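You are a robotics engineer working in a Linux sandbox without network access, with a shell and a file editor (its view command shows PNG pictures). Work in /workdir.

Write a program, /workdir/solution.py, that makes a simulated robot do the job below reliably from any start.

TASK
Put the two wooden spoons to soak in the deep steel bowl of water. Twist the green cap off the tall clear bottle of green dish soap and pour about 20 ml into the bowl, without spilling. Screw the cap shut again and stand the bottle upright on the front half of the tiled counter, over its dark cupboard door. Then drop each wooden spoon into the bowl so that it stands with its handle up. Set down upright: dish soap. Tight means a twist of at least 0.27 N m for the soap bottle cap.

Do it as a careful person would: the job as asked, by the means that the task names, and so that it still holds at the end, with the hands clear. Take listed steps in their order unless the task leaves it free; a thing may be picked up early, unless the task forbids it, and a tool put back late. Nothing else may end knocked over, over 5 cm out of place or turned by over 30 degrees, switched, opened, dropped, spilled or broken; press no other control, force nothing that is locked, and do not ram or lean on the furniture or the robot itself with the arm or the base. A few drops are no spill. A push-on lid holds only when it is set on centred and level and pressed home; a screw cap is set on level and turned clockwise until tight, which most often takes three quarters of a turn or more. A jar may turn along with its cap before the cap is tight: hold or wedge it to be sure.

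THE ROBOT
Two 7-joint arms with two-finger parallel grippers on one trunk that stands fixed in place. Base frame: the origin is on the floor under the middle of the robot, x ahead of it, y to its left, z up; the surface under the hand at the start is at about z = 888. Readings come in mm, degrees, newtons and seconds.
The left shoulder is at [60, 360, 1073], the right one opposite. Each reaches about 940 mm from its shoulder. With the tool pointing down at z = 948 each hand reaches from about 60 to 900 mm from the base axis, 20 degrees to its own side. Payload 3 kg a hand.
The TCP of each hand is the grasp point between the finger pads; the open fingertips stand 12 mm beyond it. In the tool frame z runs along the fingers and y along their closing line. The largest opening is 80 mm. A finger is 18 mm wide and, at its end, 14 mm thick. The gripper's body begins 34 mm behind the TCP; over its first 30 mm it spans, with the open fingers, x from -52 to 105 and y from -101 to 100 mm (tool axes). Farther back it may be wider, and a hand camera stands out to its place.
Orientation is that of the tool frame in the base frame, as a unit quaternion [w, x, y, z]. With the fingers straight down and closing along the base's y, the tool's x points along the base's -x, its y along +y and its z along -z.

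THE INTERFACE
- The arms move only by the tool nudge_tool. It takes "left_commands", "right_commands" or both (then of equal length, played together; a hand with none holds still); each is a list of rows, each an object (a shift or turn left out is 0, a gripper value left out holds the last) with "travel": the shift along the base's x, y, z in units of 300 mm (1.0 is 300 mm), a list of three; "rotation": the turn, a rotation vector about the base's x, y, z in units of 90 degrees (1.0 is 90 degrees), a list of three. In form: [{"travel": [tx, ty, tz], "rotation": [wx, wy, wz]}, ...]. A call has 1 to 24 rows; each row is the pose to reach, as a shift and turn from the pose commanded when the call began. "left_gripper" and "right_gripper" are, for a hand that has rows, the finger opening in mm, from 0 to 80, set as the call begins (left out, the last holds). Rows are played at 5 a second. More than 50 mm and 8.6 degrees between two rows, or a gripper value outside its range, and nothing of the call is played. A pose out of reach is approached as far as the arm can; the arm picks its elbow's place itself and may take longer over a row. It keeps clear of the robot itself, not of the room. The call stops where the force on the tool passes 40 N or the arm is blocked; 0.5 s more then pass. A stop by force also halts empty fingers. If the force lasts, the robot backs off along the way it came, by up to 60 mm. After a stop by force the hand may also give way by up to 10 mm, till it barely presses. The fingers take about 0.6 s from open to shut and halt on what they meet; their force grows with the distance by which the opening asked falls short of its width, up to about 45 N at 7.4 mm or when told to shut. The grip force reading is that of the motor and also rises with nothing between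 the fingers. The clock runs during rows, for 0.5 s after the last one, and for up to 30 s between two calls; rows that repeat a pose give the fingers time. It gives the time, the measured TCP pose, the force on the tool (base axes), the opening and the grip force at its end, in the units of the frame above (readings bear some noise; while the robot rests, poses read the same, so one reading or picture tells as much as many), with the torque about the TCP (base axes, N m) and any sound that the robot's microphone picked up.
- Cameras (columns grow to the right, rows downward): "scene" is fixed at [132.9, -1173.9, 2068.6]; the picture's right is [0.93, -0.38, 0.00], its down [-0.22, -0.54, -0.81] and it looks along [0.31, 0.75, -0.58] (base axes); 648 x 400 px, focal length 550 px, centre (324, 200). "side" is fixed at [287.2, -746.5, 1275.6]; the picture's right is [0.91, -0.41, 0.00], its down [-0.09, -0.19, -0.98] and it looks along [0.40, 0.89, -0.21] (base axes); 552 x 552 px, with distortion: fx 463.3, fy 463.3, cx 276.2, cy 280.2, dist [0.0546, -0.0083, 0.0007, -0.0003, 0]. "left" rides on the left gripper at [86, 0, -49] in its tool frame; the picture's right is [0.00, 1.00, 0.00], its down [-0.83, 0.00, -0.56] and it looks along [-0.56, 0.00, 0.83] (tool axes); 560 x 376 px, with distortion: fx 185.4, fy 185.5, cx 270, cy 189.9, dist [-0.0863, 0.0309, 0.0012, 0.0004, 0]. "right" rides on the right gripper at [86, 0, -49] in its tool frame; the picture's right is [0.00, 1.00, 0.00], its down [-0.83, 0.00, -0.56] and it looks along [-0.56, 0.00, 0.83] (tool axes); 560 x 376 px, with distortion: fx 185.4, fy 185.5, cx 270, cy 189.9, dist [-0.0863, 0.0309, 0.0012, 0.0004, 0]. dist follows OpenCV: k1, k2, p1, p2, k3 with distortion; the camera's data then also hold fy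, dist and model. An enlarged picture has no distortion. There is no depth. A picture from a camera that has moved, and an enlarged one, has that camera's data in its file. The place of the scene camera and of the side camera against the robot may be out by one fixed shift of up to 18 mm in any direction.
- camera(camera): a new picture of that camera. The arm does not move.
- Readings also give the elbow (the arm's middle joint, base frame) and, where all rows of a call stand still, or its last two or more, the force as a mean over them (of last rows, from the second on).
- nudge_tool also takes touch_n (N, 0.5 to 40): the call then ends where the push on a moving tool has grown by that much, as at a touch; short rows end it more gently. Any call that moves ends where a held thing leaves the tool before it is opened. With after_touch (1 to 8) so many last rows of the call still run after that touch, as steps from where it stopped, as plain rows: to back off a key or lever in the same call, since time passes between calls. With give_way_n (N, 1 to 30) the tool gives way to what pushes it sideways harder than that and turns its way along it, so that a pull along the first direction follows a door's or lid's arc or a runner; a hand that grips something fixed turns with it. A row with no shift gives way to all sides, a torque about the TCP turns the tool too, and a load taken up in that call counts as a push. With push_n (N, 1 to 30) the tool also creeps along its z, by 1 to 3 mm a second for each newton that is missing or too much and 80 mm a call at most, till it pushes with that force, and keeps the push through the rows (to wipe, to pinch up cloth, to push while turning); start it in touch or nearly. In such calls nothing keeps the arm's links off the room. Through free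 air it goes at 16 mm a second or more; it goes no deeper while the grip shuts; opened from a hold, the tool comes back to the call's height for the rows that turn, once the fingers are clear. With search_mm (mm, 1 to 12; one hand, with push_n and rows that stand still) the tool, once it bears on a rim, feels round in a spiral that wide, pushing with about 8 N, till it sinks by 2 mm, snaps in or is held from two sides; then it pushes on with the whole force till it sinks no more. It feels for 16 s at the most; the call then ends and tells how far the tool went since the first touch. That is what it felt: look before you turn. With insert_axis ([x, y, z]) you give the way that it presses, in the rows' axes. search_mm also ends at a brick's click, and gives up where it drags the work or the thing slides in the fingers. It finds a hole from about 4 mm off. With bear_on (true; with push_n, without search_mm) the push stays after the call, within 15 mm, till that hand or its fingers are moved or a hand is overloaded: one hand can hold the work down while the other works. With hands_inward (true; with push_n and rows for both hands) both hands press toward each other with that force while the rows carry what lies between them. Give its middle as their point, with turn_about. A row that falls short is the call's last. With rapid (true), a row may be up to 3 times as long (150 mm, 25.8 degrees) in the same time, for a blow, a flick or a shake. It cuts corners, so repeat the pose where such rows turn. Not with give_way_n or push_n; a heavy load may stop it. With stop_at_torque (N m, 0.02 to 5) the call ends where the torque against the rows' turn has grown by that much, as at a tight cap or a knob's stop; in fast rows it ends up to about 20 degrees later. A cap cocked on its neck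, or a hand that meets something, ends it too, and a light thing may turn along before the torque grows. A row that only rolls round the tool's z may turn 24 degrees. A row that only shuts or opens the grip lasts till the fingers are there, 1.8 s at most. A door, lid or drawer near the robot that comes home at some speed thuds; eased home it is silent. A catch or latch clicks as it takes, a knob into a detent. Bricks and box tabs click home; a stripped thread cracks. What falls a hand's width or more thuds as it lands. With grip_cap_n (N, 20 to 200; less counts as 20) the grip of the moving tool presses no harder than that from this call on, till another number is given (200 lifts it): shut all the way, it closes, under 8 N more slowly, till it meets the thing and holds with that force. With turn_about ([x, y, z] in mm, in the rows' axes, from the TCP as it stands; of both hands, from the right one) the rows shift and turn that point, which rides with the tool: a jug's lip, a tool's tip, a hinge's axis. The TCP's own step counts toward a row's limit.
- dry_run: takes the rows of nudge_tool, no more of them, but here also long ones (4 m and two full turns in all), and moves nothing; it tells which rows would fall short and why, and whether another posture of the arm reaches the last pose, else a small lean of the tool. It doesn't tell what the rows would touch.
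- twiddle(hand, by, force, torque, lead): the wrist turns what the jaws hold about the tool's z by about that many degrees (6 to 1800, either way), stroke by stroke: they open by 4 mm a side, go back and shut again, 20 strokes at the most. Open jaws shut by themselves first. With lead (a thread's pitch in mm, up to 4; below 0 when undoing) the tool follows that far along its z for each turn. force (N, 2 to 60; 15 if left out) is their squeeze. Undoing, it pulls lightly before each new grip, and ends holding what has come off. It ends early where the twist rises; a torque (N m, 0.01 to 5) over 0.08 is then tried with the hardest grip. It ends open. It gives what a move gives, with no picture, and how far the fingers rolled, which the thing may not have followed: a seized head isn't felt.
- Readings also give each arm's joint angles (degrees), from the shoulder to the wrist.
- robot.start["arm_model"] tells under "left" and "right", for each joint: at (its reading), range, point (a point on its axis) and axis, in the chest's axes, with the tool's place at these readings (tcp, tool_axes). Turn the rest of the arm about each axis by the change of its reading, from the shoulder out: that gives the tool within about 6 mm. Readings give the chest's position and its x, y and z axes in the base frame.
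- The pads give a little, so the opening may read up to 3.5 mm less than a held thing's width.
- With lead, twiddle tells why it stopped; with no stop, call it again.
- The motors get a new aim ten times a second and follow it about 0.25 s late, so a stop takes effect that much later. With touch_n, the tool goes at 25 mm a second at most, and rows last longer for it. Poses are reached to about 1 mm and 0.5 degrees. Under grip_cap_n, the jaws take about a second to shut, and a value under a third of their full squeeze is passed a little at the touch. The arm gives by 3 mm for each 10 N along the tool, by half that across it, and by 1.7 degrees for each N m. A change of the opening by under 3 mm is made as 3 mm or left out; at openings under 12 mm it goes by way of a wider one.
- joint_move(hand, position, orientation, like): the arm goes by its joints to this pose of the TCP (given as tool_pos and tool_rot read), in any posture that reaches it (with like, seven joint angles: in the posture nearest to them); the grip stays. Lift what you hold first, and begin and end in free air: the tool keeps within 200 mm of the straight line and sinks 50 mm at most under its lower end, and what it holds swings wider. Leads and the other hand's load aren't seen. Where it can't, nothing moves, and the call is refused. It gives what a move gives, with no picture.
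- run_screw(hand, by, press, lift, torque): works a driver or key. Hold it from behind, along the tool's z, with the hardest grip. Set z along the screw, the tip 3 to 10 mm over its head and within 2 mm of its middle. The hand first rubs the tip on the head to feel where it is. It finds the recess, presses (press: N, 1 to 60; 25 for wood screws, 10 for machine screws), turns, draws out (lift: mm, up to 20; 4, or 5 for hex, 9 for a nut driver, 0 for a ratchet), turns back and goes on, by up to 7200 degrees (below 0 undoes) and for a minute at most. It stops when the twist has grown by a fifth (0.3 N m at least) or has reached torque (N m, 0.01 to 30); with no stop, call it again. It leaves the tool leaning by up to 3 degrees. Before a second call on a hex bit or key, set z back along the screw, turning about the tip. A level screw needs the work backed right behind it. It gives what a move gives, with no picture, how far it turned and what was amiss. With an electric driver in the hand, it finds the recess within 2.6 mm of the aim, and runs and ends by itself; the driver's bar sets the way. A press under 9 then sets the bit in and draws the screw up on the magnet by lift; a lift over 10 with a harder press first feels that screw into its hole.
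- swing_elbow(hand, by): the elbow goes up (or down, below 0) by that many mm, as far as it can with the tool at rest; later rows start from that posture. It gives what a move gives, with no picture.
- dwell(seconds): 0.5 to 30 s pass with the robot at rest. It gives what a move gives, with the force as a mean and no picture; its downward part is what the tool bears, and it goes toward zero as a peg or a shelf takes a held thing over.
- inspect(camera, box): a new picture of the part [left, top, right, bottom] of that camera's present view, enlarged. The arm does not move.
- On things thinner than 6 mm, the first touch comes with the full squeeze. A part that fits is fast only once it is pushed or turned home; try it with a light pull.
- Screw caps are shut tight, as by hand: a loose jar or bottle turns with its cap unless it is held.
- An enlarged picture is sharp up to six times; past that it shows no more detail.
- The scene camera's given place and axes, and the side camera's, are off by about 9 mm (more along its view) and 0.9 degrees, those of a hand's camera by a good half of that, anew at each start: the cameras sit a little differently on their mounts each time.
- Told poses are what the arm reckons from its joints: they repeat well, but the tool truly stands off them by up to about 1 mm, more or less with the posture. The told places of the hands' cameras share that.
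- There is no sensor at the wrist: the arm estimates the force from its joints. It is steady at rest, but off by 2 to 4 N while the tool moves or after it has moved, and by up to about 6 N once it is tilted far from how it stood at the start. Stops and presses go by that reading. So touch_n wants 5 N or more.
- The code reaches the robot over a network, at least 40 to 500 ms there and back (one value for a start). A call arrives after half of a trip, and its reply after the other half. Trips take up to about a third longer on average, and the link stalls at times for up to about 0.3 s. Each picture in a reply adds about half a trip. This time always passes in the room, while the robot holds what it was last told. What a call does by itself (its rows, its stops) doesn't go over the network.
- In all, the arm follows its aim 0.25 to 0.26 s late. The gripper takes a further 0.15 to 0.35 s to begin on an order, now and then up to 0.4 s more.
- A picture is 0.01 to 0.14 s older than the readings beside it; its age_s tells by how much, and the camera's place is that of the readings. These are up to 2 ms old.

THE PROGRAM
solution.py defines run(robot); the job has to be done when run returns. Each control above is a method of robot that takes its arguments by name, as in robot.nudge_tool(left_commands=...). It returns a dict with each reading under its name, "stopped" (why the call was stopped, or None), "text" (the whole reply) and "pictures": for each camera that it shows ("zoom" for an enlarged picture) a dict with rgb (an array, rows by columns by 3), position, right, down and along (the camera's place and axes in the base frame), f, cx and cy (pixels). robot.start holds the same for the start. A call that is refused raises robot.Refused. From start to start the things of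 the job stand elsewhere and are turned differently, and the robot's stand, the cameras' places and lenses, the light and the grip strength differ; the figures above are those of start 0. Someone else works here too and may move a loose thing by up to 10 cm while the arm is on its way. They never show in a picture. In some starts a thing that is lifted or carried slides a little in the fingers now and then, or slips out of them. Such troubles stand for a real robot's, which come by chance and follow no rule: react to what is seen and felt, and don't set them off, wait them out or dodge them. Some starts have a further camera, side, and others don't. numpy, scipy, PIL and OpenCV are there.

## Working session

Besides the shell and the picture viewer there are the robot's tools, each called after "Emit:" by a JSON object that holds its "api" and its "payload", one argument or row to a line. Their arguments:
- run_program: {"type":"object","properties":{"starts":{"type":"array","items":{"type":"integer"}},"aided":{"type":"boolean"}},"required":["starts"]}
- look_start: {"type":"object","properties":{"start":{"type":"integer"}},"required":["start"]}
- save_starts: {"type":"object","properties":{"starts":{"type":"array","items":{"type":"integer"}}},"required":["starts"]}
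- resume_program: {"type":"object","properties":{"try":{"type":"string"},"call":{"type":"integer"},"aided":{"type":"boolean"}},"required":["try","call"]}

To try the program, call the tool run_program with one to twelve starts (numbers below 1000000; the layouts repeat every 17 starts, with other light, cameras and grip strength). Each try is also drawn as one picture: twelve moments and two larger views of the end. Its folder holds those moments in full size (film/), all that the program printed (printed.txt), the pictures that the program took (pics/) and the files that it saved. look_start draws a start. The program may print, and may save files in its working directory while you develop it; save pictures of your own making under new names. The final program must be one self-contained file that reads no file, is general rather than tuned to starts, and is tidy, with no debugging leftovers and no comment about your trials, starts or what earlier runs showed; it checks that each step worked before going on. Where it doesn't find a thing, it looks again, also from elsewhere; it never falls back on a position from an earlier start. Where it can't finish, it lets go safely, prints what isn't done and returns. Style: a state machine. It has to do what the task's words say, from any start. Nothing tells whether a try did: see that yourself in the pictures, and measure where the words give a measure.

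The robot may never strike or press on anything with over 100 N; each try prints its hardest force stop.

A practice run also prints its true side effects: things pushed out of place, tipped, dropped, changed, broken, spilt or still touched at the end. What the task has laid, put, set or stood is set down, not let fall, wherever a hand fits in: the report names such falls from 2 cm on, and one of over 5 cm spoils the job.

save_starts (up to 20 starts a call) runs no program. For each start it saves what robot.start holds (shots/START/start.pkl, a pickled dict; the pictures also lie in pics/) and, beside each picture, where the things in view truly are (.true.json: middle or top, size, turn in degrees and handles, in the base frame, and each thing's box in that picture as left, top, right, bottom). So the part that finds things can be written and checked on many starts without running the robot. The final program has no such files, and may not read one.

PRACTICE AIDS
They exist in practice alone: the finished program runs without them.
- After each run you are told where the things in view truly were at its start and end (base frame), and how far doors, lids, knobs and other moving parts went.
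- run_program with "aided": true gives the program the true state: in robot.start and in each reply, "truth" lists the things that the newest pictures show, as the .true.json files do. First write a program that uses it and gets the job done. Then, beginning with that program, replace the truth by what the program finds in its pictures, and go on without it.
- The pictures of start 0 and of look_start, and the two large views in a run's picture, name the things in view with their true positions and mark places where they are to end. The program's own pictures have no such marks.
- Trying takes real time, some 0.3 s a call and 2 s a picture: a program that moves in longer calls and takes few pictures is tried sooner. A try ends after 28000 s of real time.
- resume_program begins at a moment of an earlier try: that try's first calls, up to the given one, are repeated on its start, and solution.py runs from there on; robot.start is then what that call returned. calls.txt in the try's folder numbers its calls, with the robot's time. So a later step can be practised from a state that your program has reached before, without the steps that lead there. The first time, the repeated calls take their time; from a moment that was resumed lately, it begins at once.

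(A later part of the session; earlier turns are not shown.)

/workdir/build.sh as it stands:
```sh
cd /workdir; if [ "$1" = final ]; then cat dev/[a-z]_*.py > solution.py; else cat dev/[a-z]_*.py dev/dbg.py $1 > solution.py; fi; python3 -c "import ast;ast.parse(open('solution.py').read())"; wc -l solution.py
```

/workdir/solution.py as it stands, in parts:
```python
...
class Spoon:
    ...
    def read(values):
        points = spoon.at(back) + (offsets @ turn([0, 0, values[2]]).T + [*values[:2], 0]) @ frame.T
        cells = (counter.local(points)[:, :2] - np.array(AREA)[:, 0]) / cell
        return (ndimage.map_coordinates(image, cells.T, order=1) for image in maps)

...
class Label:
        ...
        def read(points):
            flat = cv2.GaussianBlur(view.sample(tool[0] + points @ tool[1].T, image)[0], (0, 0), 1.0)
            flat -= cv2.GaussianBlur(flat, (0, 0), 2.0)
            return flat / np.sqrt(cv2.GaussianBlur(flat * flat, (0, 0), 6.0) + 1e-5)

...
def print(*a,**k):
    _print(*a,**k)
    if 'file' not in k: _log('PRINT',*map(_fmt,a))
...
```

```bash
cd /workdir && sleep 420; cat /tmp/t6_1.txt
```

```text
L0 [140. -94.] -3 st 38  shi-l0.88 soa-r0.72 
L0 [157. -45.] -3 st 38  nud-l0.45 soa-r0.35 
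L1 [ 98. -75.] -171 st 38  soa-l0.52 
L1 [202. -66.] -171 st 38  shi-l0.56 soa-r1.00 
L2 [244. -41.] 175 st 38  nud-l0.31 shi-r0.19 soa-r1.00 
L2 [ 216. -166.] 175 st 110  nud-l0.16 shi-l0.59 soa-r0.73 
L3 [137. -79.] 1 st 55  shi-l0.64 soa-r0.53 
L3 [  99. -133.] 1 st 110  shi-r0.93 soa-r0.57 
L4 [ 258. -110.] -5 st 110  shi-l0.49 soa-r0.57 
L4 [261. -98.] -5 st 55  shi-l0.50 soa-r0.45 
L5 [225. -46.] -12 st 73  shi-l0.26 soa-r0.55 
L5 [ 146. -142.] -12 st 73  shi-r0.93 soa-r0.90 
L6 [ 317. -274.] -77 st 110  soa-r0.28 
L6 [ 297. -185.] -77 st 38  soa-r0.56 
L7 [183. -98.] 178 st 73  shi-r0.54 soa-r1.00 
L7 [234. -94.] 178 st 73  shi-r0.08 soa-r0.95 
L8 [ 59. -28.] -114 st 110  shi-l0.45 soa-r1.00 
L8 [ 48. -63.] -114 st 38  shi-l1.00 soa-r1.00 
L9 [ 173. -167.] -177 st 55  shi-l0.30 soa-r0.90 
L9 [166. -81.] -177 st 55  shi-l1.00 soa-r0.55 
L10 [ 232. -102.] -176 st 110  shi-l0.30 soa-r1.00 
L10 [ 235. -106.] -176 st 38  shi-l0.57 soa-r1.00 
L11 [ 228. -100.] 179 st 110  shi-l0.45 soa-r0.75 
L11 [ 198. -180.] 179 st 73  nud-l0.60 shi-l0.52 soa-r1.00 
L12 [211. -52.] -17 st 55  shi-l0.15 soa-r0.61 
L12 [232. -70.] -17 st 73  shi-l0.11 soa-r0.59 
L13 [ 86. -68.] -129 st 55  shi-l0.57 soa-r1.00 
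L13 [106. -73.] -129 st 73  shi-r0.86 soa-r1.00 
L14 [109. -82.] 14 st 110  shi-r0.93 soa-r0.52 
L14 [139. -90.] 14 st 55  shi-l1.00 soa-r0.53 
L15 [ 62. -32.] 85 st 55  shi-l0.59 soa-r0.55 
L15 [ 47. -30.] 85 st 73  shi-l0.28 soa-r0.59 
L16 [79. 37.] 97 st 38  shi-l0.57 soa-r1.00 
L16 [99. 39.] 97 st 110  shi-l0.62 soa-r0.83 
```

```bash
cd /workdir && sed -n 131,150p dev/i_ways.py && sh build.sh final && grep -n '.\{121,\}' solution.py; python3 -m pyflakes solution.py 2>&1 | head; python3 - <<'EOF'
import re,ast
src=open('/workdir/solution.py').read()
tree=ast.parse(src)
names=set()
for n in ast.walk(tree):
    if isinstance(n,(ast.FunctionDef,ast.ClassDef)): names.add(n.name)
for n in tree.body:
    if isinstance(n,ast.Assign):
        for t in n.targets:
            for m in ast.walk(t):
                if isinstance(m,ast.Name): names.add(m.id)
print([n for n in names if len(re.findall(r'\b'+n+r'\b',src))<2])
print([l for l in src.splitlines() if re.search(r'open\(|truth|dbg|pickle|imwrite|print\(',l)])
EOF
```

```text
def nudge_ways(planner, hand, spoon):
    """The shut fingers go behind a spoon, its handle if they can, and draw it sideways, toward open counter."""
    ways, push = planner.ways(hand), np.cross(UP, spoon.way)
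    push *= np.sign(push @ (planner.counter.place(*OPEN_COUNTER) - spoon.at(SPOON / 2)))
    ways.branch(back=(39, 110, 150, 180, 205, 230, 255, 280), flip=(1, -1), rake=(0, 12, 22, 40, 50),
                twist=(-40, -25, -12, 0, 12, 25, 40))
    ways.note(kind=np.arange(len(ways)))
    beside = np.outer(np.where(ways["back"] < HEAD, 44, 24), push)
    point = at_height(spoon.at(ways["back"]) - beside, TOP + 1 + skimming(ways["rake"]))
    yaw = azimuth_of(push) + 90 * (1 + ways["flip"]) + ways["twist"]
    route(ways, pose_at(point + HOVER * UP, yaw, ways["flip"] * ways["rake"]))
    ways.best_of_each("kind")
    ways.go("grip", moved(ways["pose"], -HOVER * UP))
    ways.go("drawn", moved(ways["pose"], 100 * push))
    ways.go("clear", moved(ways["pose"], 90 * UP))
    ways.note(worth=ways["back"] / 400 - abs(ways["twist"]) / 200)
    ways.rank(ways["worth"], 1)
    return ways

1749 solution.py
python3.13: No module named pyflakes
['__len__', '__getitem__']
['                print(f"{state.replace(\'_\', \' \')}: {trouble}")', '        print("Not done: " + "; ".join(undone) if undone else f"Done, with {self.poured():.0f} ml of soap.")']
```

```bash
cd /workdir && cat dev/a_base.py dev/b_rig.py dev/c_view.py dev/d_room.py
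```

```text
"""Soap the water in the steel bowl, shut the bottle and stand it by, then put both wooden spoons in to soak.

The job is a state machine (class Job, at the end). Before it stand the robot's controls, the finding of
things in the hand cameras' pictures, and the search for ways that keep the arms clear of the room.
"""
import contextlib

import cv2
import numpy as np
from scipy import ndimage, optimize, spatial
from scipy.spatial.transform import Rotation

# Lengths are in mm, angles in degrees, volumes in ml; places are in the base frame.
# A pose is [x, y, z, yaw, lean]: fingers down and the camera facing yaw, swung toward yaw by lean.
UP = np.array([0.0, 0.0, 1.0])
HANDS = ("left", "right")
CAMERA_AT = np.array([86.0, 0.0, -49.0])    # a hand camera's place in its tool frame


class Trouble(Exception):
    """A step did not work."""


# ---------------------------------------------------------------- geometry

def turn(vector):
    return Rotation.from_rotvec(np.radians(vector)).as_matrix()


def turn_of(matrix):
    return np.degrees(Rotation.from_matrix(matrix).as_rotvec())


def vector(*parts):
    return np.stack(np.broadcast_arrays(*parts), -1).astype(float)


def heading(azimuth):
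    return vector(np.cos(np.radians(azimuth)), np.sin(np.radians(azimuth)), 0)


def azimuth_of(way):
    return np.degrees(np.arctan2(way[..., 1], way[..., 0]))


def wrap(angle, period=360.0):
    return (angle + period / 2) % period - period / 2


def norm(way):
    return np.linalg.norm(way, axis=-1)


def at_height(point, z):
    return vector(point[..., 0], point[..., 1], z)


def pose_at(point, yaw=0.0, lean=0.0):
    return vector(*np.moveaxis(np.asarray(point), -1, 0), yaw, lean)


def moved(pose, shift):
    return pose_at(pose[..., :3] + shift, pose[..., 3], pose[..., 4])


def axes_of(pose):
    """The tool's x, y and z axes, as the columns of a matrix."""
    ahead, lean = heading(pose[..., 3]), np.radians(pose[..., 4:])
    return np.stack([-np.cos(lean) * ahead - np.sin(lean) * UP, np.cross(UP, ahead),
                     np.sin(lean) * ahead - np.cos(lean) * UP], -1)


def carrying(point, target, yaw, lean):
    """The pose that brings a point of the tool frame to the target."""
    pose = pose_at(target, yaw, lean)
    return moved(pose, -(axes_of(pose) @ np.asarray(point, float)[..., None])[..., 0])


def between(a, b, step, swing):
    """Poses along the straight way from pose a (left out) to pose b."""
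    change = b - a
    count = np.max(np.maximum(norm(change[..., :3]) / step, norm(change[..., 3:]) / swing))
    return [a + change * share for share in np.linspace(0, 1, max(int(np.ceil(count)), 1) + 1)[1:]]


def choices(*options):
    """Every combination of the options, as one flat array for each."""
    return [values.ravel() for values in np.meshgrid(*options, indexing="ij")]


def grid(rectangle, cell):
    return np.meshgrid(*(np.arange(low, high, cell) for low, high in rectangle), indexing="ij")


def corners(centre, reach):
    return centre + vector(*choices((-1, 1), (-1, 1), (-1, 1))) * reach


def polish(cost, guess, steps):
    """The nearest minimum of cost."""
    simplex = np.array(guess) + np.eye(len(guess) + 1, len(guess)) * steps
    return optimize.minimize(cost, guess, method="Nelder-Mead", options={"initial_simplex": simplex, "xatol": 0.02})


# ---------------------------------------------------------------- the robot

class Rig:
    """The robot's controls in terms of poses."""

    def __init__(self, robot):
        self.robot, self.now = robot, robot.start
        self.yaw = dict.fromkeys(HANDS, 0.0)
        self.home = {hand: self.joints(hand).tolist() for hand in HANDS}

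    def call(self, name, **args):
        reply = getattr(self.robot, name)(**args)
        if "left_tool_pos" in reply:
            self.now = reply
        return reply

    def tool(self, hand):
        w, x, y, z = self.now[hand + "_tool_rot"]
        return np.array(self.now[hand + "_tool_pos"], float), Rotation.from_quat([x, y, z, w]).as_matrix()

    def pose(self, hand):
        point, axes = self.tool(hand)
        yaw = self.yaw[hand] + wrap(azimuth_of(axes[:, 1]) - 90 - self.yaw[hand])
        return pose_at(point, yaw, np.degrees(np.arctan2(axes[:, 2] @ heading(yaw), -axes[2, 2])))

    def joints(self, hand):
        return np.array(self.now[hand + "_joint angles"], float)

    def width(self, hand):
        return self.now[hand + "_grip_width"]

    def move(self, hand, *poses, step=40.0, swing=8.0, **options):
        """Go through the poses in straight lines. Returns why the hand stopped early, or None."""
        poses = [self.pose(hand), *poses]
        way = [pose for a, b in zip(poses, poses[1:]) for pose in between(a, b, step, swing)] + poses[-1:]
        while way:
            point, axes = self.tool(hand)
            part, way = way[:20], way[20:]
            rows = [{"travel": ((pose[:3] - point) / 300).tolist(),
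                     "rotation": (turn_of(axes_of(pose) @ axes.T) / 90).tolist()} for pose in part]
            stopped = self.call("nudge_tool", **{hand + "_commands": rows}, **options)["stopped"]
            self.yaw[hand] = part[-1][3]
            if stopped:
                return stopped
        return None

    def reach(self, hand, *poses, **options):
        """A move that has to arrive."""
        stopped = self.move(hand, *poses, **options)
        if stopped or norm(self.pose(hand)[:3] - poses[-1][:3]) > 8:
            raise Trouble(f"the {hand} hand did not arrive ({stopped or 'out of reach'})")

    def shift(self, hand, by, **options):
        return self.move(hand, moved(self.pose(hand), by), **options)

    def grip(self, hand, width):
        """Set the opening; fingers that catch on what is under them are raised a little. Returns the opening."""
        for _ in range(4):
            rows = [{"travel": [0, 0, 0]}] * 3
            if not self.call("nudge_tool", **{hand + "_commands": rows, hand + "_gripper": float(width)})["stopped"]:
                break
            self.shift(hand, 1.2 * UP)
        return self.width(hand)

    def unwind(self, hand):
        """Over many moves the upper arm rolls: with the hand in free air, bring it back to its first posture."""
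        if abs(self.joints(hand)[2]) > 15:
            with contextlib.suppress(self.robot.Refused):
                self.call("joint_move", hand=hand, position=self.now[hand + "_tool_pos"],
                          orientation=self.now[hand + "_tool_rot"], like=self.home[hand])

    def wait(self, seconds):
        self.call("dwell", seconds=float(seconds))


# ---------------------------------------------------------------- pictures

class View:
    """A picture with its camera model."""

    def __init__(self, picture, shift=0.0, tiles=np.zeros(3)):
        self.rgb, self.tiles = np.asarray(picture["rgb"]), tiles
        self.size = np.array(self.rgb.shape[1::-1])
        self.eye = np.array(picture["position"], float) + shift
        self.axes = np.array([picture["right"], picture["down"], picture["along"]], float)
        self.lens = np.array([[picture["f"], 0, picture["cx"]],
                              [0, picture.get("fy", picture["f"]), picture["cy"]], [0, 0, 1]], float)
        self.dist = np.array(picture.get("dist", np.zeros(5)), float)

    def project(self, points):
        local = (np.asarray(points, float) - self.eye) @ self.axes.T
        flat = np.clip(local[..., :2] / np.maximum(local[..., 2:], 1e-3), -6, 6)
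        x, y = flat[..., 0], flat[..., 1]
        k1, k2, p1, p2, k3 = self.dist
        r2 = x * x + y * y
        gain = 1 + r2 * (k1 + r2 * (k2 + r2 * k3))
        bent = np.stack([x * gain + 2 * p1 * x * y + p2 * (r2 + 2 * x * x),
                         y * gain + 2 * p2 * x * y + p1 * (r2 + 2 * y * y)], -1)
        return bent * self.lens.diagonal()[:2] + self.lens[:2, 2]

    def sample(self, points, image):
        """The image at a grid of points, and which of them the picture holds."""
        pixels = self.project(points).astype(np.float32)
        seen = ((pixels >= 0) & (pixels <= self.size - 1)).all(-1)
        return cv2.remap(image.astype(np.float32), pixels[..., 0], pixels[..., 1], cv2.INTER_LINEAR,
                         borderMode=cv2.BORDER_REPLICATE), seen

    def colours(self):
        """Logarithms of the red, green and blue values, counted from those of the tiles."""
        return np.log(cv2.GaussianBlur(self.rgb.astype(np.float32), (0, 0), 0.8) + 5) - self.tiles


class Eyes:
    """The two hand cameras, with their true mounts and the tiles' colour in each."""

    def __init__(self, rig):
        self.rig = rig
        self.mount = {hand: np.zeros(3) for hand in HANDS}
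        self.tiles = {hand: np.zeros(3) for hand in HANDS}
        self.lens = {hand: View(rig.now["pictures"][hand]) for hand in HANDS}
        self.facing = {hand: self.lens[hand].axes @ rig.tool(hand)[1] for hand in HANDS}

    def view(self, hand, picture):
        return View(picture, self.rig.tool(hand)[1] @ self.mount[hand], self.tiles[hand])

    def whole(self, hand):
        return self.view(hand, self.rig.call("camera", camera=hand)["pictures"][hand])

    def zoom(self, hand, points):
        """An enlarged picture that holds the points."""
        lens, (point, axes) = self.lens[hand], self.rig.tool(hand)
        lens.eye, lens.axes = point + axes @ (CAMERA_AT + self.mount[hand]), self.facing[hand] @ axes.T
        pixels = lens.project(points)
        low = np.clip(pixels.min(0), 0, lens.size - 20)
        high = np.clip(pixels.max(0), low + 20, lens.size)
        box = [int(edge) for edge in (*low, *high)]
        return self.view(hand, self.rig.call("inspect", camera=hand, box=box)["pictures"]["zoom"])

    def calibrate(self, hand):
        """Find the camera's mount by a look at the fingers. Returns whether that worked."""
        self.mount[hand] = np.zeros(3)
        point, axes = self.rig.tool(hand)
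        box = point + corners(np.array([9, 0, 4]), [0, 30, 28]) @ axes.T
        self.rig.grip(hand, 0)
        self.rig.wait(0.5)
        shut = self.zoom(hand, box)
        self.rig.grip(hand, 80)
        self.rig.wait(0.5)
        self.mount[hand], match = find_mount(shut, self.zoom(hand, box), (point, axes))
        return match > 0.55


def find_mount(shut, opened, tool):
    """How far a hand camera sits from its told place (tool axes), by the outline of the shut fingers."""
    face, tip, pad, back, length, cell = 9.0, 12.0, 8.1, 12.8, 15.2, 0.2
    z, y = grid(((-30, 36), (-34, 34)), cell)
    plane = tool[0] + vector(face, y, z) @ tool[1].T
    slopes = [np.gradient(cv2.GaussianBlur(view.sample(plane, view.colours()[..., 1])[0], (0, 0), 1.5))
              for view in (shut, opened)]
    across, ends, sides = (np.tanh(slope / 0.1) for slope in (
        slopes[0][1], abs(slopes[0][0]) - abs(slopes[1][0]), abs(slopes[0][1]) - abs(slopes[1][1])))
    best = (-np.inf,)
    for scale in np.arange(0.78, 1.3, 0.005):
        dz, dy = (axis / scale for axis in grid(((-22, 2), (-18, 18)), cell))
        beside = (dz < -1) & (dz > 1 - length)

        def line(offset):
            return np.maximum(0, 1 - abs(offset) * scale / cell)

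        marks = ((-across, line(dy + pad) * beside), (across, line(dy - pad) * beside),
                 (sides, line(abs(dy) - back) * beside), (ends, line(dz) * (abs(dy) < back)))
        left, right, backs, tips = (cv2.matchTemplate(image, (mark / mark.sum()).astype(np.float32), cv2.TM_CCORR)
                                    for image, mark in marks)
        match = (2 * np.minimum(left, right) + backs + tips) / 4    # the dark pads show against any background
        i, j = np.unravel_index(np.argmax(match), match.shape)
        if match[i, j] > best[0]:
            best = (match[i, j], scale, y[i, j] + 18, z[i, j] + 22)
    match, scale, y_tip, z_tip = best
    seen = np.array([face, y_tip, z_tip]) - CAMERA_AT
    return np.array([face, 0, tip]) - seen / scale - CAMERA_AT, float(match)


# ---------------------------------------------------------------- the counter

# The counter's frame has its origin on the tiles, mid-way over the cupboard door, x toward the wall.
TOP = 888.0
TILES = ((-148.0, 415.0), (-645.0, 180.0))
SINK = ((-43.0, 301.0), (-553.0, -172.0))


def inside(x, y, rectangle, margin=0.0):
    (x0, x1), (y0, y1) = rectangle
    return (x > x0 + margin) & (x < x1 - margin) & (y > y0 + margin) & (y < y1 - margin)


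class Counter:
    def __init__(self, x, y, yaw):
        self.origin, self.yaw, self.axes = np.array([x, y, TOP]), float(yaw), turn([0, 0, yaw])

    def place(self, x, y, height=0.0):
        return self.origin + vector(x, y, height) @ self.axes.T

    def local(self, points):
        return (np.asarray(points, float) - self.origin) @ self.axes


def warmth(view):
    """High on the beige tiles, low on steel, wall and floor."""
    rgb = cv2.GaussianBlur(view.rgb.astype(np.float32), (0, 0), 1.0)
    return rgb[..., 0] - rgb[..., 2]


def find_counter(view):
    """Match the pattern of tiles round the sink. Returns the counter and the match, 0 to 1."""
    cell, window, field = 4.0, ((-136.0, 400.0), (-700.0, -60.0)), ((0.0, 1400.0), (-900.0, 600.0))
    wx, wy = grid(window, cell)
    pattern = (inside(wx, wy, TILES) & ~inside(wx, wy, SINK)).astype(np.float32)
    warm, (x, y), best = warmth(view), grid(field, cell), (-1.0,)
    for yaw in range(-24, 25, 3):
        frame = Counter(0, 0, yaw)
        flat, seen = view.sample(frame.place(x, y), warm)
        match = cv2.matchTemplate(np.where(seen, flat, np.float32(10)), pattern, cv2.TM_CCOEFF_NORMED)
        i, j = np.unravel_index(np.argmax(match), match.shape)
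        best = max(best, (match[i, j], *frame.place(x[i, j] - window[0][0], y[i, j] - window[1][0])[:2], yaw))

    def mismatch(pose):
        flat, seen = view.sample(Counter(*pose).place(wx, wy), warm)
        return -np.corrcoef(np.where(seen, flat, 10).ravel(), pattern.ravel())[0, 1]

    fit = polish(mismatch, best[1:], [4, 4, 1])
    return Counter(*fit.x), -fit.fun


def tile_colour(view, counter):
    x, y = grid(TILES, 8.0)
    colour, seen = view.sample(counter.place(x, y), view.colours() + view.tiles)
    return np.median(colour[seen & ~inside(x, y, SINK, -10) & (y < 60) & (x < 300)], 0)
```

Emit:
{"api": "run_program", "payload": {
  "starts": [140000,140001,140002,140003,140004,140005,140006,140007,140008,140009,140010,140011],
  "aided": false
}}

```text
start 140000: the program ran to its end; ended at 467 s after 227 calls; force stops 0; side effects: none; picture: runs/048_start140000/film.png
truly, at the start (base frame, mm): dish soap bottle middle [690.0, 204.0, 1019.0], turned 145.0 degrees; mixer bowl middle [788.0, -187.0, 835.0], turned -90.0 degrees; tiled counter top [680.0, 200.0, 888.0], turned -90.0 degrees; wooden spoon middle [601.0, -61.0, 896.0], turned 70.0 degrees; wooden spoon middle [911.0, 64.0, 896.0], turned -12.0 degrees; soap bottle cap middle [690.0, 204.0, 1148.0], turned 145.0 degrees; bottle cap middle [885.0, 318.0, 1118.0], turned -90.0 degrees
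truly, at the end (base frame, mm): dish soap bottle middle [653.0, 253.0, 1019.0], turned 67.0 degrees; mixer bowl middle [785.0, -188.0, 835.0], turned -87.0 degrees; tiled counter top [680.0, 200.0, 888.0], turned -90.0 degrees; wooden spoon middle [801.0, -120.0, 890.0], turned -108.0 degrees; wooden spoon middle [769.0, -115.0, 890.0], turned -86.0 degrees; soap bottle cap middle [653.0, 253.0, 1148.0], turned 118.0 degrees
truly, parts that move: hand sink cold tap turns from 0 (shut) to 90 (open) degrees: 0 at the start, 0 to 0 on the way, 0 at the end; hand sink hot tap turns from 0 (shut) to 90 (open) degrees: 0 at the start, 0 to 0 on the way, 0 at the end; hand soap pump slides from 0 (shut) to 13 (open) mm: -0 at the start, -0 to -0 on the way, -0 at the end; microwave timer dial turns from 0 (shut) to 300 (open) degrees: 0 at the start, 0 to 0 on the way, 0 at the end
Done, with 18 ml of soap.

start 140001: the program ran to its end; ended at 430 s after 208 calls; force stops 0; side effects: none; picture: runs/048_start140001/film.png
truly, at the start (base frame, mm): dish soap bottle middle [430.0, 162.0, 1019.0], turned 61.0 degrees; mixer bowl middle [538.0, -238.0, 835.0], turned -90.0 degrees; tiled counter top [430.0, 150.0, 888.0], turned -90.0 degrees; wooden spoon middle [365.0, -206.0, 896.0], turned -79.0 degrees; wooden spoon middle [783.0, -45.0, 896.0], turned -77.0 degrees; soap bottle cap middle [430.0, 162.0, 1148.0], turned 61.0 degrees; bottle cap middle [652.0, 268.0, 1118.0], turned -90.0 degrees; hand soap pump middle [804.0, 223.0, 1157.0], slid to -0.0 (shut 0.0, open 13.0); hand sink cold tap middle [679.0, -264.0, 947.0], turned to 0.0 degrees (shut 0.0, open 90.0); hand sink hot tap middle [679.0, -160.0, 947.0], turned to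 0.0 degrees (shut 0.0, open 90.0); almond milk bottle middle [652.0, 268.0, 1000.0], turned -90.0 degrees; microwave timer dial middle [471.0, 606.0, 1397.0], turned to 0.0 degrees (shut 0.0, open 300.0); microwave power dial middle [471.0, 606.0, 1494.0], turned to 180.0 degrees (shut 0.0, open 180.0)
truly, at the end (base frame, mm): dish soap bottle middle [502.0, 202.0, 1019.0], turned 78.0 degrees; mixer bowl middle [535.0, -238.0, 835.0], turned -87.0 degrees; tiled counter top [430.0, 150.0, 888.0], turned -90.0 degrees; wooden spoon middle [502.0, -174.0, 885.0], turned -58.0 degrees; wooden spoon middle [559.0, -173.0, 895.0], turned -104.0 degrees; microwave timer dial middle [471.0, 606.0, 1397.0], turned to 0.0 degrees (shut 0.0, open 300.0); soap bottle cap middle [502.0, 202.0, 1148.0], turned 158.0 degrees; microwave power dial middle [471.0, 606.0, 1494.0], turned to 180.0 degrees (shut 0.0, open 180.0); bottle cap middle [652.0, 268.0, 1118.0], turned -90.0 degrees
truly, parts that move: hand soap pump slides from 0 (shut) to 13 (open) mm: -0 at the start, -0 to -0 on the way, -0 at the end; hand sink cold tap turns from 0 (shut) to 90 (open) degrees: 0 at the start, 0 to 0 on the way, 0 at the end; hand sink hot tap turns from 0 (shut) to 90 (open) degrees: 0 at the start, 0 to 0 on the way, 0 at the end; microwave timer dial turns from 0 (shut) to 300 (open) degrees: 0 at the start, 0 to 0 on the way, 0 at the end; microwave power dial turns from 0 (shut) to 180 (open) degrees: 180 at the start, 180 to 180 on the way, 180 at the end
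Done, with 20 ml of soap.

start 140002: the program ran to its end; ended at 426 s after 215 calls; force stops 0; side effects: none; picture: runs/048_start140002/film.png
truly, at the start (base frame, mm): dish soap bottle middle [642.0, 167.0, 1019.0], turned 137.0 degrees; mixer bowl middle [738.0, -237.0, 835.0], turned -90.0 degrees; tiled counter top [630.0, 150.0, 888.0], turned -90.0 degrees; wooden spoon middle [533.0, -175.0, 896.0], turned 70.0 degrees; wooden spoon middle [823.0, 0.0, 896.0], turned 178.0 degrees; soap bottle cap middle [642.0, 167.0, 1148.0], turned 137.0 degrees; bottle cap middle [821.0, 268.0, 1118.0], turned -90.0 degrees; microwave timer dial middle [670.0, 607.0, 1397.0], turned to 0.0 degrees (shut 0.0, open 300.0)
truly, at the end (base frame, mm): dish soap bottle middle [637.0, 220.0, 1019.0], turned 82.0 degrees; mixer bowl middle [735.0, -238.0, 835.0], turned -87.0 degrees; tiled counter top [630.0, 150.0, 888.0], turned -90.0 degrees; wooden spoon middle [758.0, -175.0, 889.0], turned -119.0 degrees; wooden spoon middle [684.0, -174.0, 894.0], turned -62.0 degrees; soap bottle cap middle [637.0, 220.0, 1148.0], turned 121.0 degrees; microwave timer dial middle [670.0, 607.0, 1397.0], turned to 0.0 degrees (shut 0.0, open 300.0); microwave power dial middle [670.0, 607.0, 1494.0], turned to 180.0 degrees (shut 0.0, open 180.0)
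truly, parts that move: microwave timer dial turns from 0 (shut) to 300 (open) degrees: 0 at the start, 0 to 0 on the way, 0 at the end; hand sink cold tap turns from 0 (shut) to 90 (open) degrees: 0 at the start, 0 to 0 on the way, 0 at the end; hand sink hot tap turns from 0 (shut) to 90 (open) degrees: 0 at the start, 0 to 0 on the way, 0 at the end; hand soap pump slides from 0 (shut) to 13 (open) mm: -0 at the start, -0 to -0 on the way, -0 at the end; microwave power dial turns from 0 (shut) to 180 (open) degrees: 180 at the start, 180 to 180 on the way, 180 at the end
Done, with 18 ml of soap.

start 140003: the program ran to its end; ended at 494 s after 227 calls; force stops 0; side effects: none; picture: runs/048_start140003/film.png
truly, at the start (base frame, mm): dish soap bottle middle [644.0, 173.0, 1019.0], turned 130.0 degrees; mixer bowl middle [788.0, -238.0, 835.0], turned -90.0 degrees; tiled counter top [680.0, 150.0, 888.0], turned -90.0 degrees; wooden spoon middle [556.0, -164.0, 896.0], turned 91.0 degrees; wooden spoon middle [815.0, 63.0, 896.0], turned -114.0 degrees; soap bottle cap middle [644.0, 173.0, 1148.0], turned 130.0 degrees
truly, at the end (base frame, mm): dish soap bottle middle [649.0, 242.0, 1019.0], turned 92.0 degrees; mixer bowl middle [785.0, -238.0, 835.0], turned -86.0 degrees; tiled counter top [680.0, 150.0, 888.0], turned -90.0 degrees; wooden spoon middle [819.0, -182.0, 889.0], turned -134.0 degrees; wooden spoon middle [754.0, -168.0, 894.0], turned -76.0 degrees; soap bottle cap middle [649.0, 242.0, 1148.0], turned 131.0 degrees
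truly, parts that move: hand sink cold tap turns from 0 (shut) to 90 (open) degrees: 0 at the start, 0 to 0 on the way, 0 at the end; hand sink hot tap turns from 0 (shut) to 90 (open) degrees: 0 at the start, 0 to 0 on the way, 0 at the end; hand soap pump slides from 0 (shut) to 13 (open) mm: -0 at the start, -0 to -0 on the way, -0 at the end; microwave timer dial turns from 0 (shut) to 300 (open) degrees: 0 at the start, 0 to 0 on the way, 0 at the end
shift spoon: the spoon is no longer where it lay
Done, with 19 ml of soap.

start 140004: the program ran to its end; ended at 579 s after 294 calls; force stops 0; side effects: none; picture: runs/048_start140004/film.png
truly, at the start (base frame, mm): dish soap bottle middle [634.0, 206.0, 1019.0], turned -97.0 degrees; mixer bowl middle [788.0, -187.0, 835.0], turned -90.0 degrees; tiled counter top [680.0, 200.0, 888.0], turned -90.0 degrees; wooden spoon middle [548.0, -85.0, 896.0], turned -89.0 degrees; wooden spoon middle [924.0, 62.0, 896.0], turned -177.0 degrees; soap bottle cap middle [634.0, 206.0, 1148.0], turned -97.0 degrees; bottle cap middle [906.0, 318.0, 1118.0], turned -90.0 degrees
truly, at the end (base frame, mm): dish soap bottle middle [675.0, 289.0, 1019.0], turned 82.0 degrees; mixer bowl middle [785.0, -188.0, 835.0], turned -87.0 degrees; tiled counter top [680.0, 200.0, 888.0], turned -90.0 degrees; wooden spoon middle [828.0, -141.0, 889.0], turned -143.0 degrees; wooden spoon middle [753.0, -114.0, 896.0], turned -81.0 degrees; soap bottle cap middle [675.0, 289.0, 1148.0], turned 128.0 degrees
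truly, parts that move: hand sink cold tap turns from 0 (shut) to 90 (open) degrees: 0 at the start, 0 to 0 on the way, 0 at the end; hand sink hot tap turns from 0 (shut) to 90 (open) degrees: 0 at the start, 0 to 0 on the way, 0 at the end; hand soap pump slides from 0 (shut) to 13 (open) mm: -0 at the start, -0 to -0 on the way, -0 at the end
soak spoon: the spoon is no longer where it lay
Done, with 19 ml of soap.

start 140005: the program ran to its end; ended at 430 s after 212 calls; force stops 0; side effects: none; picture: runs/048_start140005/film.png
truly, at the start (base frame, mm): dish soap bottle middle [652.0, 267.0, 1019.0], turned 147.0 degrees; mixer bowl middle [738.0, -137.0, 835.0], turned -90.0 degrees; tiled counter top [630.0, 250.0, 888.0], turned -90.0 degrees; wooden spoon middle [539.0, 33.0, 896.0], turned 71.0 degrees; wooden spoon middle [822.0, 131.0, 896.0], turned -176.0 degrees; soap bottle cap middle [652.0, 267.0, 1148.0], turned 147.0 degrees; bottle cap middle [835.0, 368.0, 1118.0], turned -90.0 degrees; microwave timer dial middle [670.0, 707.0, 1397.0], turned to 0.0 degrees (shut 0.0, open 300.0); microwave power dial middle [670.0, 707.0, 1494.0], turned to 180.0 degrees (shut 0.0, open 180.0); almond milk bottle middle [835.0, 368.0, 1000.0], turned -90.0 degrees; hand soap pump middle [987.0, 323.0, 1157.0], slid to -0.0 (shut 0.0, open 13.0)
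truly, at the end (base frame, mm): dish soap bottle middle [558.0, 342.0, 1019.0], turned 81.0 degrees; mixer bowl middle [738.0, -138.0, 835.0], turned -88.0 degrees; tiled counter top [630.0, 250.0, 888.0], turned -90.0 degrees; wooden spoon middle [748.0, -68.0, 889.0], turned -105.0 degrees; wooden spoon middle [781.0, -86.0, 891.0], turned -135.0 degrees; soap bottle cap middle [558.0, 342.0, 1148.0], turned 130.0 degrees
truly, parts that move: microwave timer dial turns from 0 (shut) to 300 (open) degrees: 0 at the start, 0 to 0 on the way, 0 at the end; microwave power dial turns from 0 (shut) to 180 (open) degrees: 180 at the start, 180 to 180 on the way, 180 at the end; hand soap pump slides from 0 (shut) to 13 (open) mm: -0 at the start, -0 to -0 on the way, -0 at the end; hand sink cold tap turns from 0 (shut) to 90 (open) degrees: 0 at the start, 0 to 0 on the way, 0 at the end; hand sink hot tap turns from 0 (shut) to 90 (open) degrees: 0 at the start, 0 to 0 on the way, 0 at the end
Done, with 19 ml of soap.

start 140006: the program ran to its end; ended at 528 s after 225 calls; force stops 0; side effects: none; picture: runs/048_start140006/film.png
truly, at the start (base frame, mm): dish soap bottle middle [735.0, 234.0, 1019.0], turned 57.0 degrees; mixer bowl middle [838.0, -188.0, 835.0], turned -90.0 degrees; tiled counter top [730.0, 200.0, 888.0], turned -90.0 degrees; wooden spoon middle [599.0, -60.0, 896.0], turned 97.0 degrees; wooden spoon middle [908.0, 73.0, 896.0], turned 179.0 degrees; soap bottle cap middle [735.0, 234.0, 1148.0], turned 57.0 degrees
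truly, at the end (base frame, mm): dish soap bottle middle [684.0, 292.0, 1019.0], turned 83.0 degrees; mixer bowl middle [835.0, -188.0, 835.0], turned -87.0 degrees; tiled counter top [730.0, 200.0, 888.0], turned -90.0 degrees; wooden spoon middle [874.0, -134.0, 891.0], turned -142.0 degrees; wooden spoon middle [821.0, -113.0, 892.0], turned -92.0 degrees; soap bottle cap middle [684.0, 292.0, 1148.0], turned 132.0 degrees
truly, parts that move: hand sink cold tap turns from 0 (shut) to 90 (open) degrees: 0 at the start, 0 to 0 on the way, 0 at the end; hand sink hot tap turns from 0 (shut) to 90 (open) degrees: 0 at the start, 0 to 0 on the way, 0 at the end; hand soap pump slides from 0 (shut) to 13 (open) mm: -0 at the start, -0 to -0 on the way, -0 at the end; microwave timer dial turns from 0 (shut) to 300 (open) degrees: 0 at the start, 0 to 0 on the way, 0 at the end
Done, with 20 ml of soap.

start 140007: the program ran to its end; ended at 603 s after 292 calls; force stops 0; side effects: none; picture: runs/048_start140007/film.png
truly, at the start (base frame, mm): dish soap bottle middle [713.0, 252.0, 1019.0], turned -54.0 degrees; mixer bowl middle [788.0, -137.0, 835.0], turned -90.0 degrees; tiled counter top [680.0, 250.0, 888.0], turned -90.0 degrees; wooden spoon middle [551.0, 48.0, 896.0], turned 84.0 degrees; wooden spoon middle [910.0, 110.0, 896.0], turned -17.0 degrees; soap bottle cap middle [713.0, 252.0, 1148.0], turned -54.0 degrees; microwave timer dial middle [720.0, 707.0, 1397.0], turned to 0.0 degrees (shut 0.0, open 300.0)
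truly, at the end (base frame, mm): dish soap bottle middle [675.0, 298.0, 1019.0], turned 79.0 degrees; mixer bowl middle [785.0, -138.0, 835.0], turned -85.0 degrees; tiled counter top [680.0, 250.0, 888.0], turned -90.0 degrees; wooden spoon middle [820.0, -82.0, 889.0], turned -131.0 degrees; wooden spoon middle [754.0, -66.0, 895.0], turned -80.0 degrees; soap bottle cap middle [675.0, 298.0, 1148.0], turned 128.0 degrees
truly, parts that move: microwave timer dial turns from 0 (shut) to 300 (open) degrees: 0 at the start, 0 to 0 on the way, 0 at the end; hand sink cold tap turns from 0 (shut) to 90 (open) degrees: 0 at the start, 0 to 0 on the way, 0 at the end; hand sink hot tap turns from 0 (shut) to 90 (open) degrees: 0 at the start, 0 to 0 on the way, 0 at the end; hand soap pump slides from 0 (shut) to 13 (open) mm: -0 at the start, -0 to -0 on the way, -0 at the end
soak spoon: the spoon is no longer where it lay
Done, with 19 ml of soap.

start 140008: the program ran to its end; ended at 497 s after 241 calls; force stops 0; side effects: none; picture: runs/048_start140008/film.png
truly, at the start (base frame, mm): dish soap bottle middle [577.0, 227.0, 1019.0], turned 41.0 degrees; mixer bowl middle [738.0, -187.0, 835.0], turned -90.0 degrees; tiled counter top [630.0, 200.0, 888.0], turned -90.0 degrees; wooden spoon middle [527.0, -150.0, 896.0], turned 108.0 degrees; wooden spoon middle [778.0, 126.0, 896.0], turned -129.0 degrees; soap bottle cap middle [577.0, 227.0, 1148.0], turned 41.0 degrees; bottle cap middle [856.0, 318.0, 1118.0], turned -90.0 degrees; almond milk bottle middle [856.0, 318.0, 1000.0], turned -90.0 degrees
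truly, at the end (base frame, mm): dish soap bottle middle [648.0, 273.0, 1019.0], turned 83.0 degrees; mixer bowl middle [735.0, -188.0, 835.0], turned -88.0 degrees; tiled counter top [630.0, 200.0, 888.0], turned -90.0 degrees; wooden spoon middle [770.0, -133.0, 889.0], turned -133.0 degrees; wooden spoon middle [689.0, -124.0, 893.0], turned -63.0 degrees; soap bottle cap middle [648.0, 273.0, 1148.0], turned 123.0 degrees
truly, parts that move: hand sink cold tap turns from 0 (shut) to 90 (open) degrees: 0 at the start, 0 to 0 on the way, 0 at the end; hand sink hot tap turns from 0 (shut) to 90 (open) degrees: 0 at the start, 0 to 0 on the way, 0 at the end; hand soap pump slides from 0 (shut) to 13 (open) mm: -0 at the start, -0 to -0 on the way, -0 at the end
Done, with 24 ml of soap.

start 140009: the program ran to its end; ended at 545 s after 231 calls; force stops 0; side effects: none; picture: runs/048_start140009/film.png
truly, at the start (base frame, mm): dish soap bottle middle [733.0, 171.0, 1019.0], turned -101.0 degrees; mixer bowl middle [838.0, -238.0, 835.0], turned -90.0 degrees; tiled counter top [730.0, 150.0, 888.0], turned -90.0 degrees; wooden spoon middle [633.0, -269.0, 896.0], turned -73.0 degrees; wooden spoon middle [912.0, 39.0, 896.0], turned 14.0 degrees; soap bottle cap middle [733.0, 171.0, 1148.0], turned -101.0 degrees
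truly, at the end (base frame, mm): dish soap bottle middle [659.0, 237.0, 1019.0], turned 85.0 degrees; mixer bowl middle [837.0, -238.0, 835.0], turned -88.0 degrees; tiled counter top [730.0, 150.0, 888.0], turned -90.0 degrees; wooden spoon middle [854.0, -170.0, 889.0], turned -116.0 degrees; wooden spoon middle [884.0, -192.0, 893.0], turned -139.0 degrees; soap bottle cap middle [659.0, 237.0, 1148.0], turned 120.0 degrees
truly, parts that move: hand sink cold tap turns from 0 (shut) to 90 (open) degrees: 0 at the start, 0 to 0 on the way, 0 at the end; hand sink hot tap turns from 0 (shut) to 90 (open) degrees: 0 at the start, 0 to 0 on the way, 0 at the end; hand soap pump slides from 0 (shut) to 13 (open) mm: -0 at the start, -0 to -0 on the way, -0 at the end; microwave timer dial turns from 0 (shut) to 300 (open) degrees: 0 at the start, 0 to 0 on the way, 0 at the end
Done, with 18 ml of soap.

start 140010: the program ran to its end; ended at 506 s after 233 calls; force stops 0; side effects: none; picture: runs/048_start140010/film.png
truly, at the start (base frame, mm): dish soap bottle middle [684.0, 277.0, 1019.0], turned 140.0 degrees; mixer bowl middle [788.0, -138.0, 835.0], turned -90.0 degrees; tiled counter top [680.0, 250.0, 888.0], turned -90.0 degrees; wooden spoon middle [572.0, -19.0, 896.0], turned 94.0 degrees; wooden spoon middle [805.0, 209.0, 896.0], turned 85.0 degrees; soap bottle cap middle [684.0, 277.0, 1148.0], turned 140.0 degrees; microwave timer dial middle [721.0, 706.0, 1397.0], turned to 0.0 degrees (shut 0.0, open 300.0); microwave power dial middle [721.0, 706.0, 1494.0], turned to 180.0 degrees (shut 0.0, open 180.0)
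truly, at the end (base frame, mm): dish soap bottle middle [680.0, 301.0, 1019.0], turned 89.0 degrees; mixer bowl middle [785.0, -138.0, 835.0], turned -87.0 degrees; tiled counter top [680.0, 250.0, 888.0], turned -90.0 degrees; wooden spoon middle [820.0, -82.0, 889.0], turned -131.0 degrees; wooden spoon middle [754.0, -67.0, 892.0], turned -77.0 degrees; soap bottle cap middle [680.0, 301.0, 1148.0], turned 138.0 degrees
truly, parts that move: microwave timer dial turns from 0 (shut) to 300 (open) degrees: 0 at the start, 0 to 0 on the way, 0 at the end; microwave power dial turns from 0 (shut) to 180 (open) degrees: 180 at the start, 180 to 180 on the way, 180 at the end; hand sink cold tap turns from 0 (shut) to 90 (open) degrees: 0 at the start, 0 to 0 on the way, 0 at the end; hand sink hot tap turns from 0 (shut) to 90 (open) degrees: 0 at the start, 0 to 0 on the way, 0 at the end; hand soap pump slides from 0 (shut) to 13 (open) mm: -0 at the start, -0 to -0 on the way, -0 at the end
Done, with 20 ml of soap.

start 140011: the program ran to its end; ended at 540 s after 262 calls; force stops 0; side effects: none; picture: runs/048_start140011/film.png
truly, at the start (base frame, mm): dish soap bottle middle [595.0, 233.0, 1019.0], turned -15.0 degrees; mixer bowl middle [738.0, -187.0, 835.0], turned -90.0 degrees; tiled counter top [630.0, 200.0, 888.0], turned -90.0 degrees; wooden spoon middle [547.0, -33.0, 896.0], turned -111.0 degrees; wooden spoon middle [717.0, 181.0, 896.0], turned 97.0 degrees; soap bottle cap middle [595.0, 233.0, 1148.0], turned -15.0 degrees; bottle cap middle [855.0, 318.0, 1118.0], turned -90.0 degrees; microwave timer dial middle [670.0, 657.0, 1397.0], turned to 0.0 degrees (shut 0.0, open 300.0); almond milk bottle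 middle [855.0, 318.0, 1000.0], turned -90.0 degrees; microwave power dial middle [670.0, 657.0, 1494.0], turned to 180.0 degrees (shut 0.0, open 180.0); hand soap pump middle [1007.0, 273.0, 1157.0], slid to -0.0 (shut 0.0, open 13.0)
truly, at the end (base frame, mm): dish soap bottle middle [596.0, 285.0, 1019.0], turned 69.0 degrees; mixer bowl middle [745.0, -188.0, 835.0], turned -91.0 degrees; tiled counter top [630.0, 200.0, 888.0], turned -90.0 degrees; wooden spoon middle [797.0, -138.0, 883.0], turned -143.0 degrees; wooden spoon middle [752.0, -116.0, 889.0], turned -110.0 degrees; soap bottle cap middle [596.0, 285.0, 1148.0], turned 106.0 degrees; microwave timer dial middle [670.0, 657.0, 1397.0], turned to 0.0 degrees (shut 0.0, open 300.0)
truly, parts that move: microwave timer dial turns from 0 (shut) to 300 (open) degrees: 0 at the start, 0 to 0 on the way, 0 at the end; microwave power dial turns from 0 (shut) to 180 (open) degrees: 180 at the start, 180 to 180 on the way, 180 at the end; hand soap pump slides from 0 (shut) to 13 (open) mm: -0 at the start, -0 to -0 on the way, -0 at the end; hand sink cold tap turns from 0 (shut) to 90 (open) degrees: 0 at the start, 0 to 0 on the way, 0 at the end; hand sink hot tap turns from 0 (shut) to 90 (open) degrees: 0 at the start, 0 to 0 on the way, -0 at the end
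shift spoon: the left hand did not arrive (stopped in row 4 (left hand): the held thing left the tool; the commanded pose is now the measured one)
Done, with 19 ml of soap.
```

```bash
cd /workdir && cp solution.py /tmp/final_v2.py && cp solution.py runs/final_v2.py && cat dev/ends.py && python3 dev/ends.py 048 && ls runs/048_start140008 && cat runs/048_start140008/printed.txt && grep -c . runs/048_start140008/calls.txt
```

```text
import cv2,glob,sys,numpy as np
ims=[]
for d in sorted(glob.glob('runs/'+sys.argv[1]+'*')):
    f=sorted(glob.glob(d+'/film/*'))[-1]; im=cv2.imread(f); h,w=im.shape[:2]
    im=cv2.resize(im[:, int(w*.25):int(w*.95)],(340,int(340*h/(w*.7)))); cv2.putText(im,d[14:],(4,18),0,.6,(0,255,255),2); ims.append(im)
H=max(i.shape[0] for i in ims); ims=[np.pad(i,((0,H-i.shape[0]),(0,0),(0,0))) for i in ims]; ims+=[ims[0]*0]*(-len(ims)%4)
cv2.imwrite('v/ends.png',np.vstack([np.hstack(ims[i:i+4]) for i in range(0,len(ims),4)]))
calls.txt
film
film.png
pics
printed.txt
solution.py
Done, with 24 ml of soap.
241
```

View /workdir/v/ends.png

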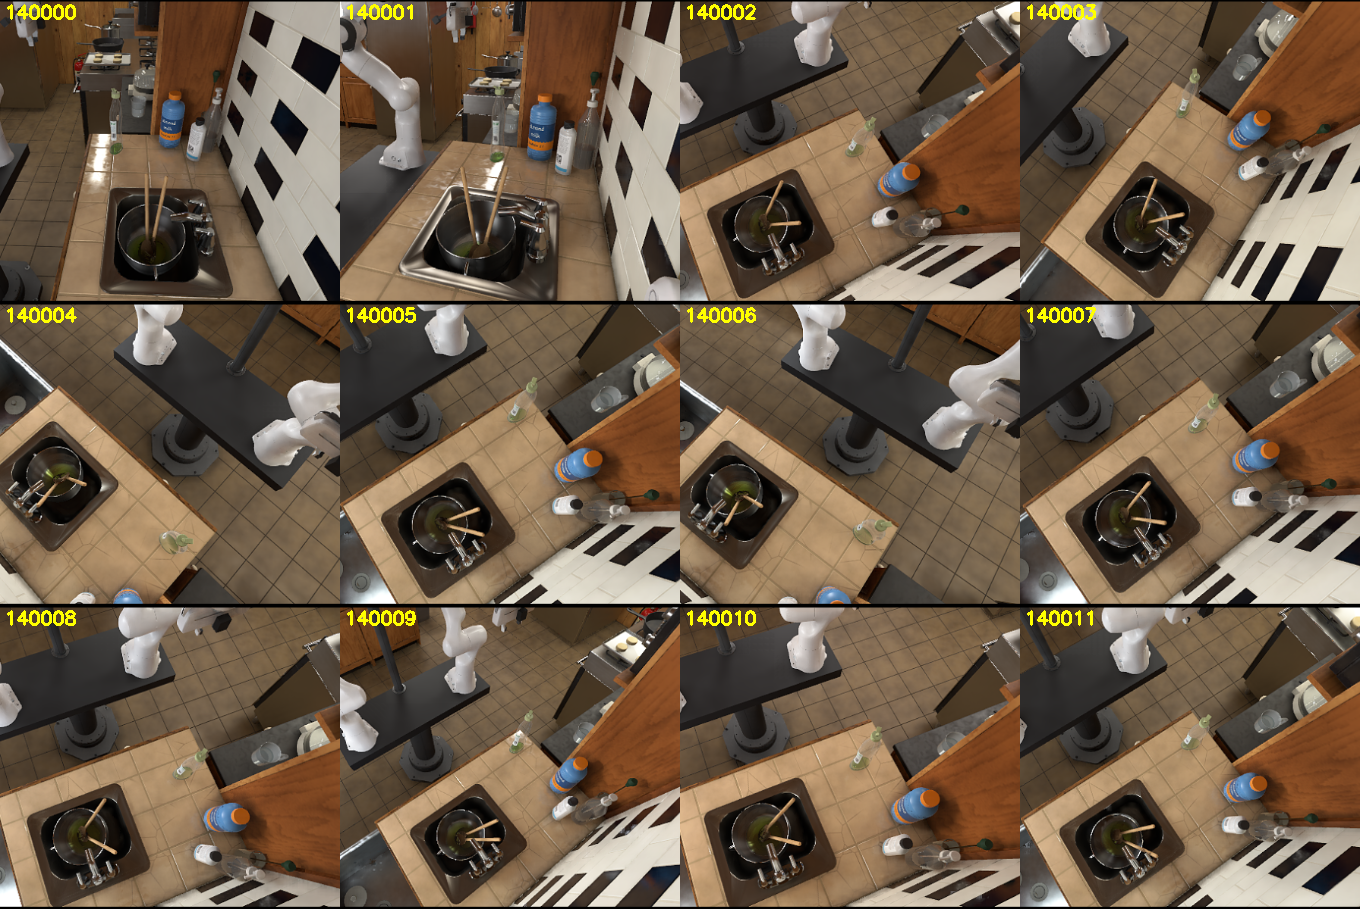

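```bash
cd /workdir && cut -c1-170 runs/048_start140008/calls.txt | sed -n 50,135p; ls runs/048_start140008/pics | wc -l; ls runs/048_start140008/pics | grep zoom | grep png | tr '\n' ' '
```

```text
50 67.4 s nudge_tool
51 67.5 s inspect
52 69.5 s nudge_tool
53 71.2 s nudge_tool
54 71.3 s inspect
55 73.0 s nudge_tool
56 75.0 s nudge_tool
57 75.0 s inspect
58 76.9 s nudge_tool
59 99.9 s twiddle
60 100.0 s inspect
61 101.6 s nudge_tool
62 106.3 s nudge_tool
63 107.8 s nudge_tool
64 108.7 s nudge_tool
65 110.8 s dwell
66 110.9 s inspect
67 112.0 s nudge_tool
68 114.1 s dwell
69 114.2 s inspect
70 115.3 s nudge_tool
71 117.4 s dwell
72 117.5 s inspect
73 122.2 s nudge_tool
74 123.4 s nudge_tool
75 123.5 s inspect
76 126.0 s nudge_tool
77 126.0 s inspect
78 135.9 s nudge_tool
79 136.0 s inspect
80 149.6 s nudge_tool
81 154.2 s nudge_tool
82 156.4 s nudge_tool
83 156.5 s inspect
84 160.6 s nudge_tool
85 160.6 s inspect
86 163.7 s nudge_tool
87 163.8 s inspect
88 165.4 s nudge_tool
89 166.6 s nudge_tool
90 168.2 s nudge_tool
91 168.3 s inspect
92 169.5 s nudge_tool
93 171.6 s dwell
94 171.7 s inspect
95 172.8 s nudge_tool
96 174.9 s dwell
97 175.0 s inspect
98 176.1 s nudge_tool
99 178.2 s dwell
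100 178.2 s inspect
101 183.1 s nudge_tool
102 184.5 s nudge_tool
103 186.6 s nudge_tool
104 204.5 s twiddle
105 205.9 s nudge_tool
106 207.5 s nudge_tool
107 209.3 s nudge_tool
108 210.9 s nudge_tool
109 212.5 s nudge_tool
110 214.7 s nudge_tool
111 219.3 s nudge_tool
112 219.4 s inspect
113 221.1 s nudge_tool
114 223.2 s nudge_tool
115 223.3 s inspect
116 225.2 s nudge_tool
117 226.4 s nudge_tool
118 227.4 s nudge_tool
119 229.2 s nudge_tool
120 230.8 s nudge_tool
121 232.4 s nudge_tool
122 234.2 s nudge_tool
123 235.8 s nudge_tool
124 235.9 s inspect
125 240.7 s nudge_tool
126 241.7 s nudge_tool
127 244.3 s nudge_tool
128 245.1 s joint_move
129 245.2 s camera
130 245.4 s camera
131 245.6 s inspect
132 246.2 s inspect
133 246.3 s inspect
134 246.4 s inspect
135 246.6 s inspect
176
006_zoom.png 009_zoom.png 014_zoom.png 018_zoom.png 026_zoom.png 027_zoom.png 028_zoom.png 029_zoom.png 030_zoom.png 033_zoom.png 035_zoom.png 036_zoom.png 038_zoom.png 042_zoom.png 054_zoom.png 055_zoom.png 059_zoom.png 061_zoom.png 065_zoom.png 068_zoom.png 073_zoom.png 080_zoom.png 084_zoom.png 087_zoom.png 091_zoom.png 093_zoom.png 096_zoom.png 101_zoom.png 104_zoom.png 106_zoom.png 110_zoom.png 114_zoom.png 117_zoom.png 120_zoom.png 135_zoom.png 138_zoom.png 148_zoom.png 156_zoom.png 157_zoom.png 158_zoom.png 159_zoom.png 160_zoom.png 165_zoom.png 167_zoom.png 182_zoom.png 183_zoom.png 184_zoom.png 185_zoom.png 186_zoom.png 191_zoom.png 194_zoom.png 215_zoom.png 216_zoom.png 217_zoom.png 218_zoom.png 219_zoom.png 224_zoom.png 226_zoom.png 242_zoom.png 243_zoom.png 244_zoom.png 245_zoom.png 246_zoom.png 251_zoom.png 253_zoom.png 270_zoom.png 271_zoom.png 272_zoom.png 273_zoom.png 274_zoom.png 
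```

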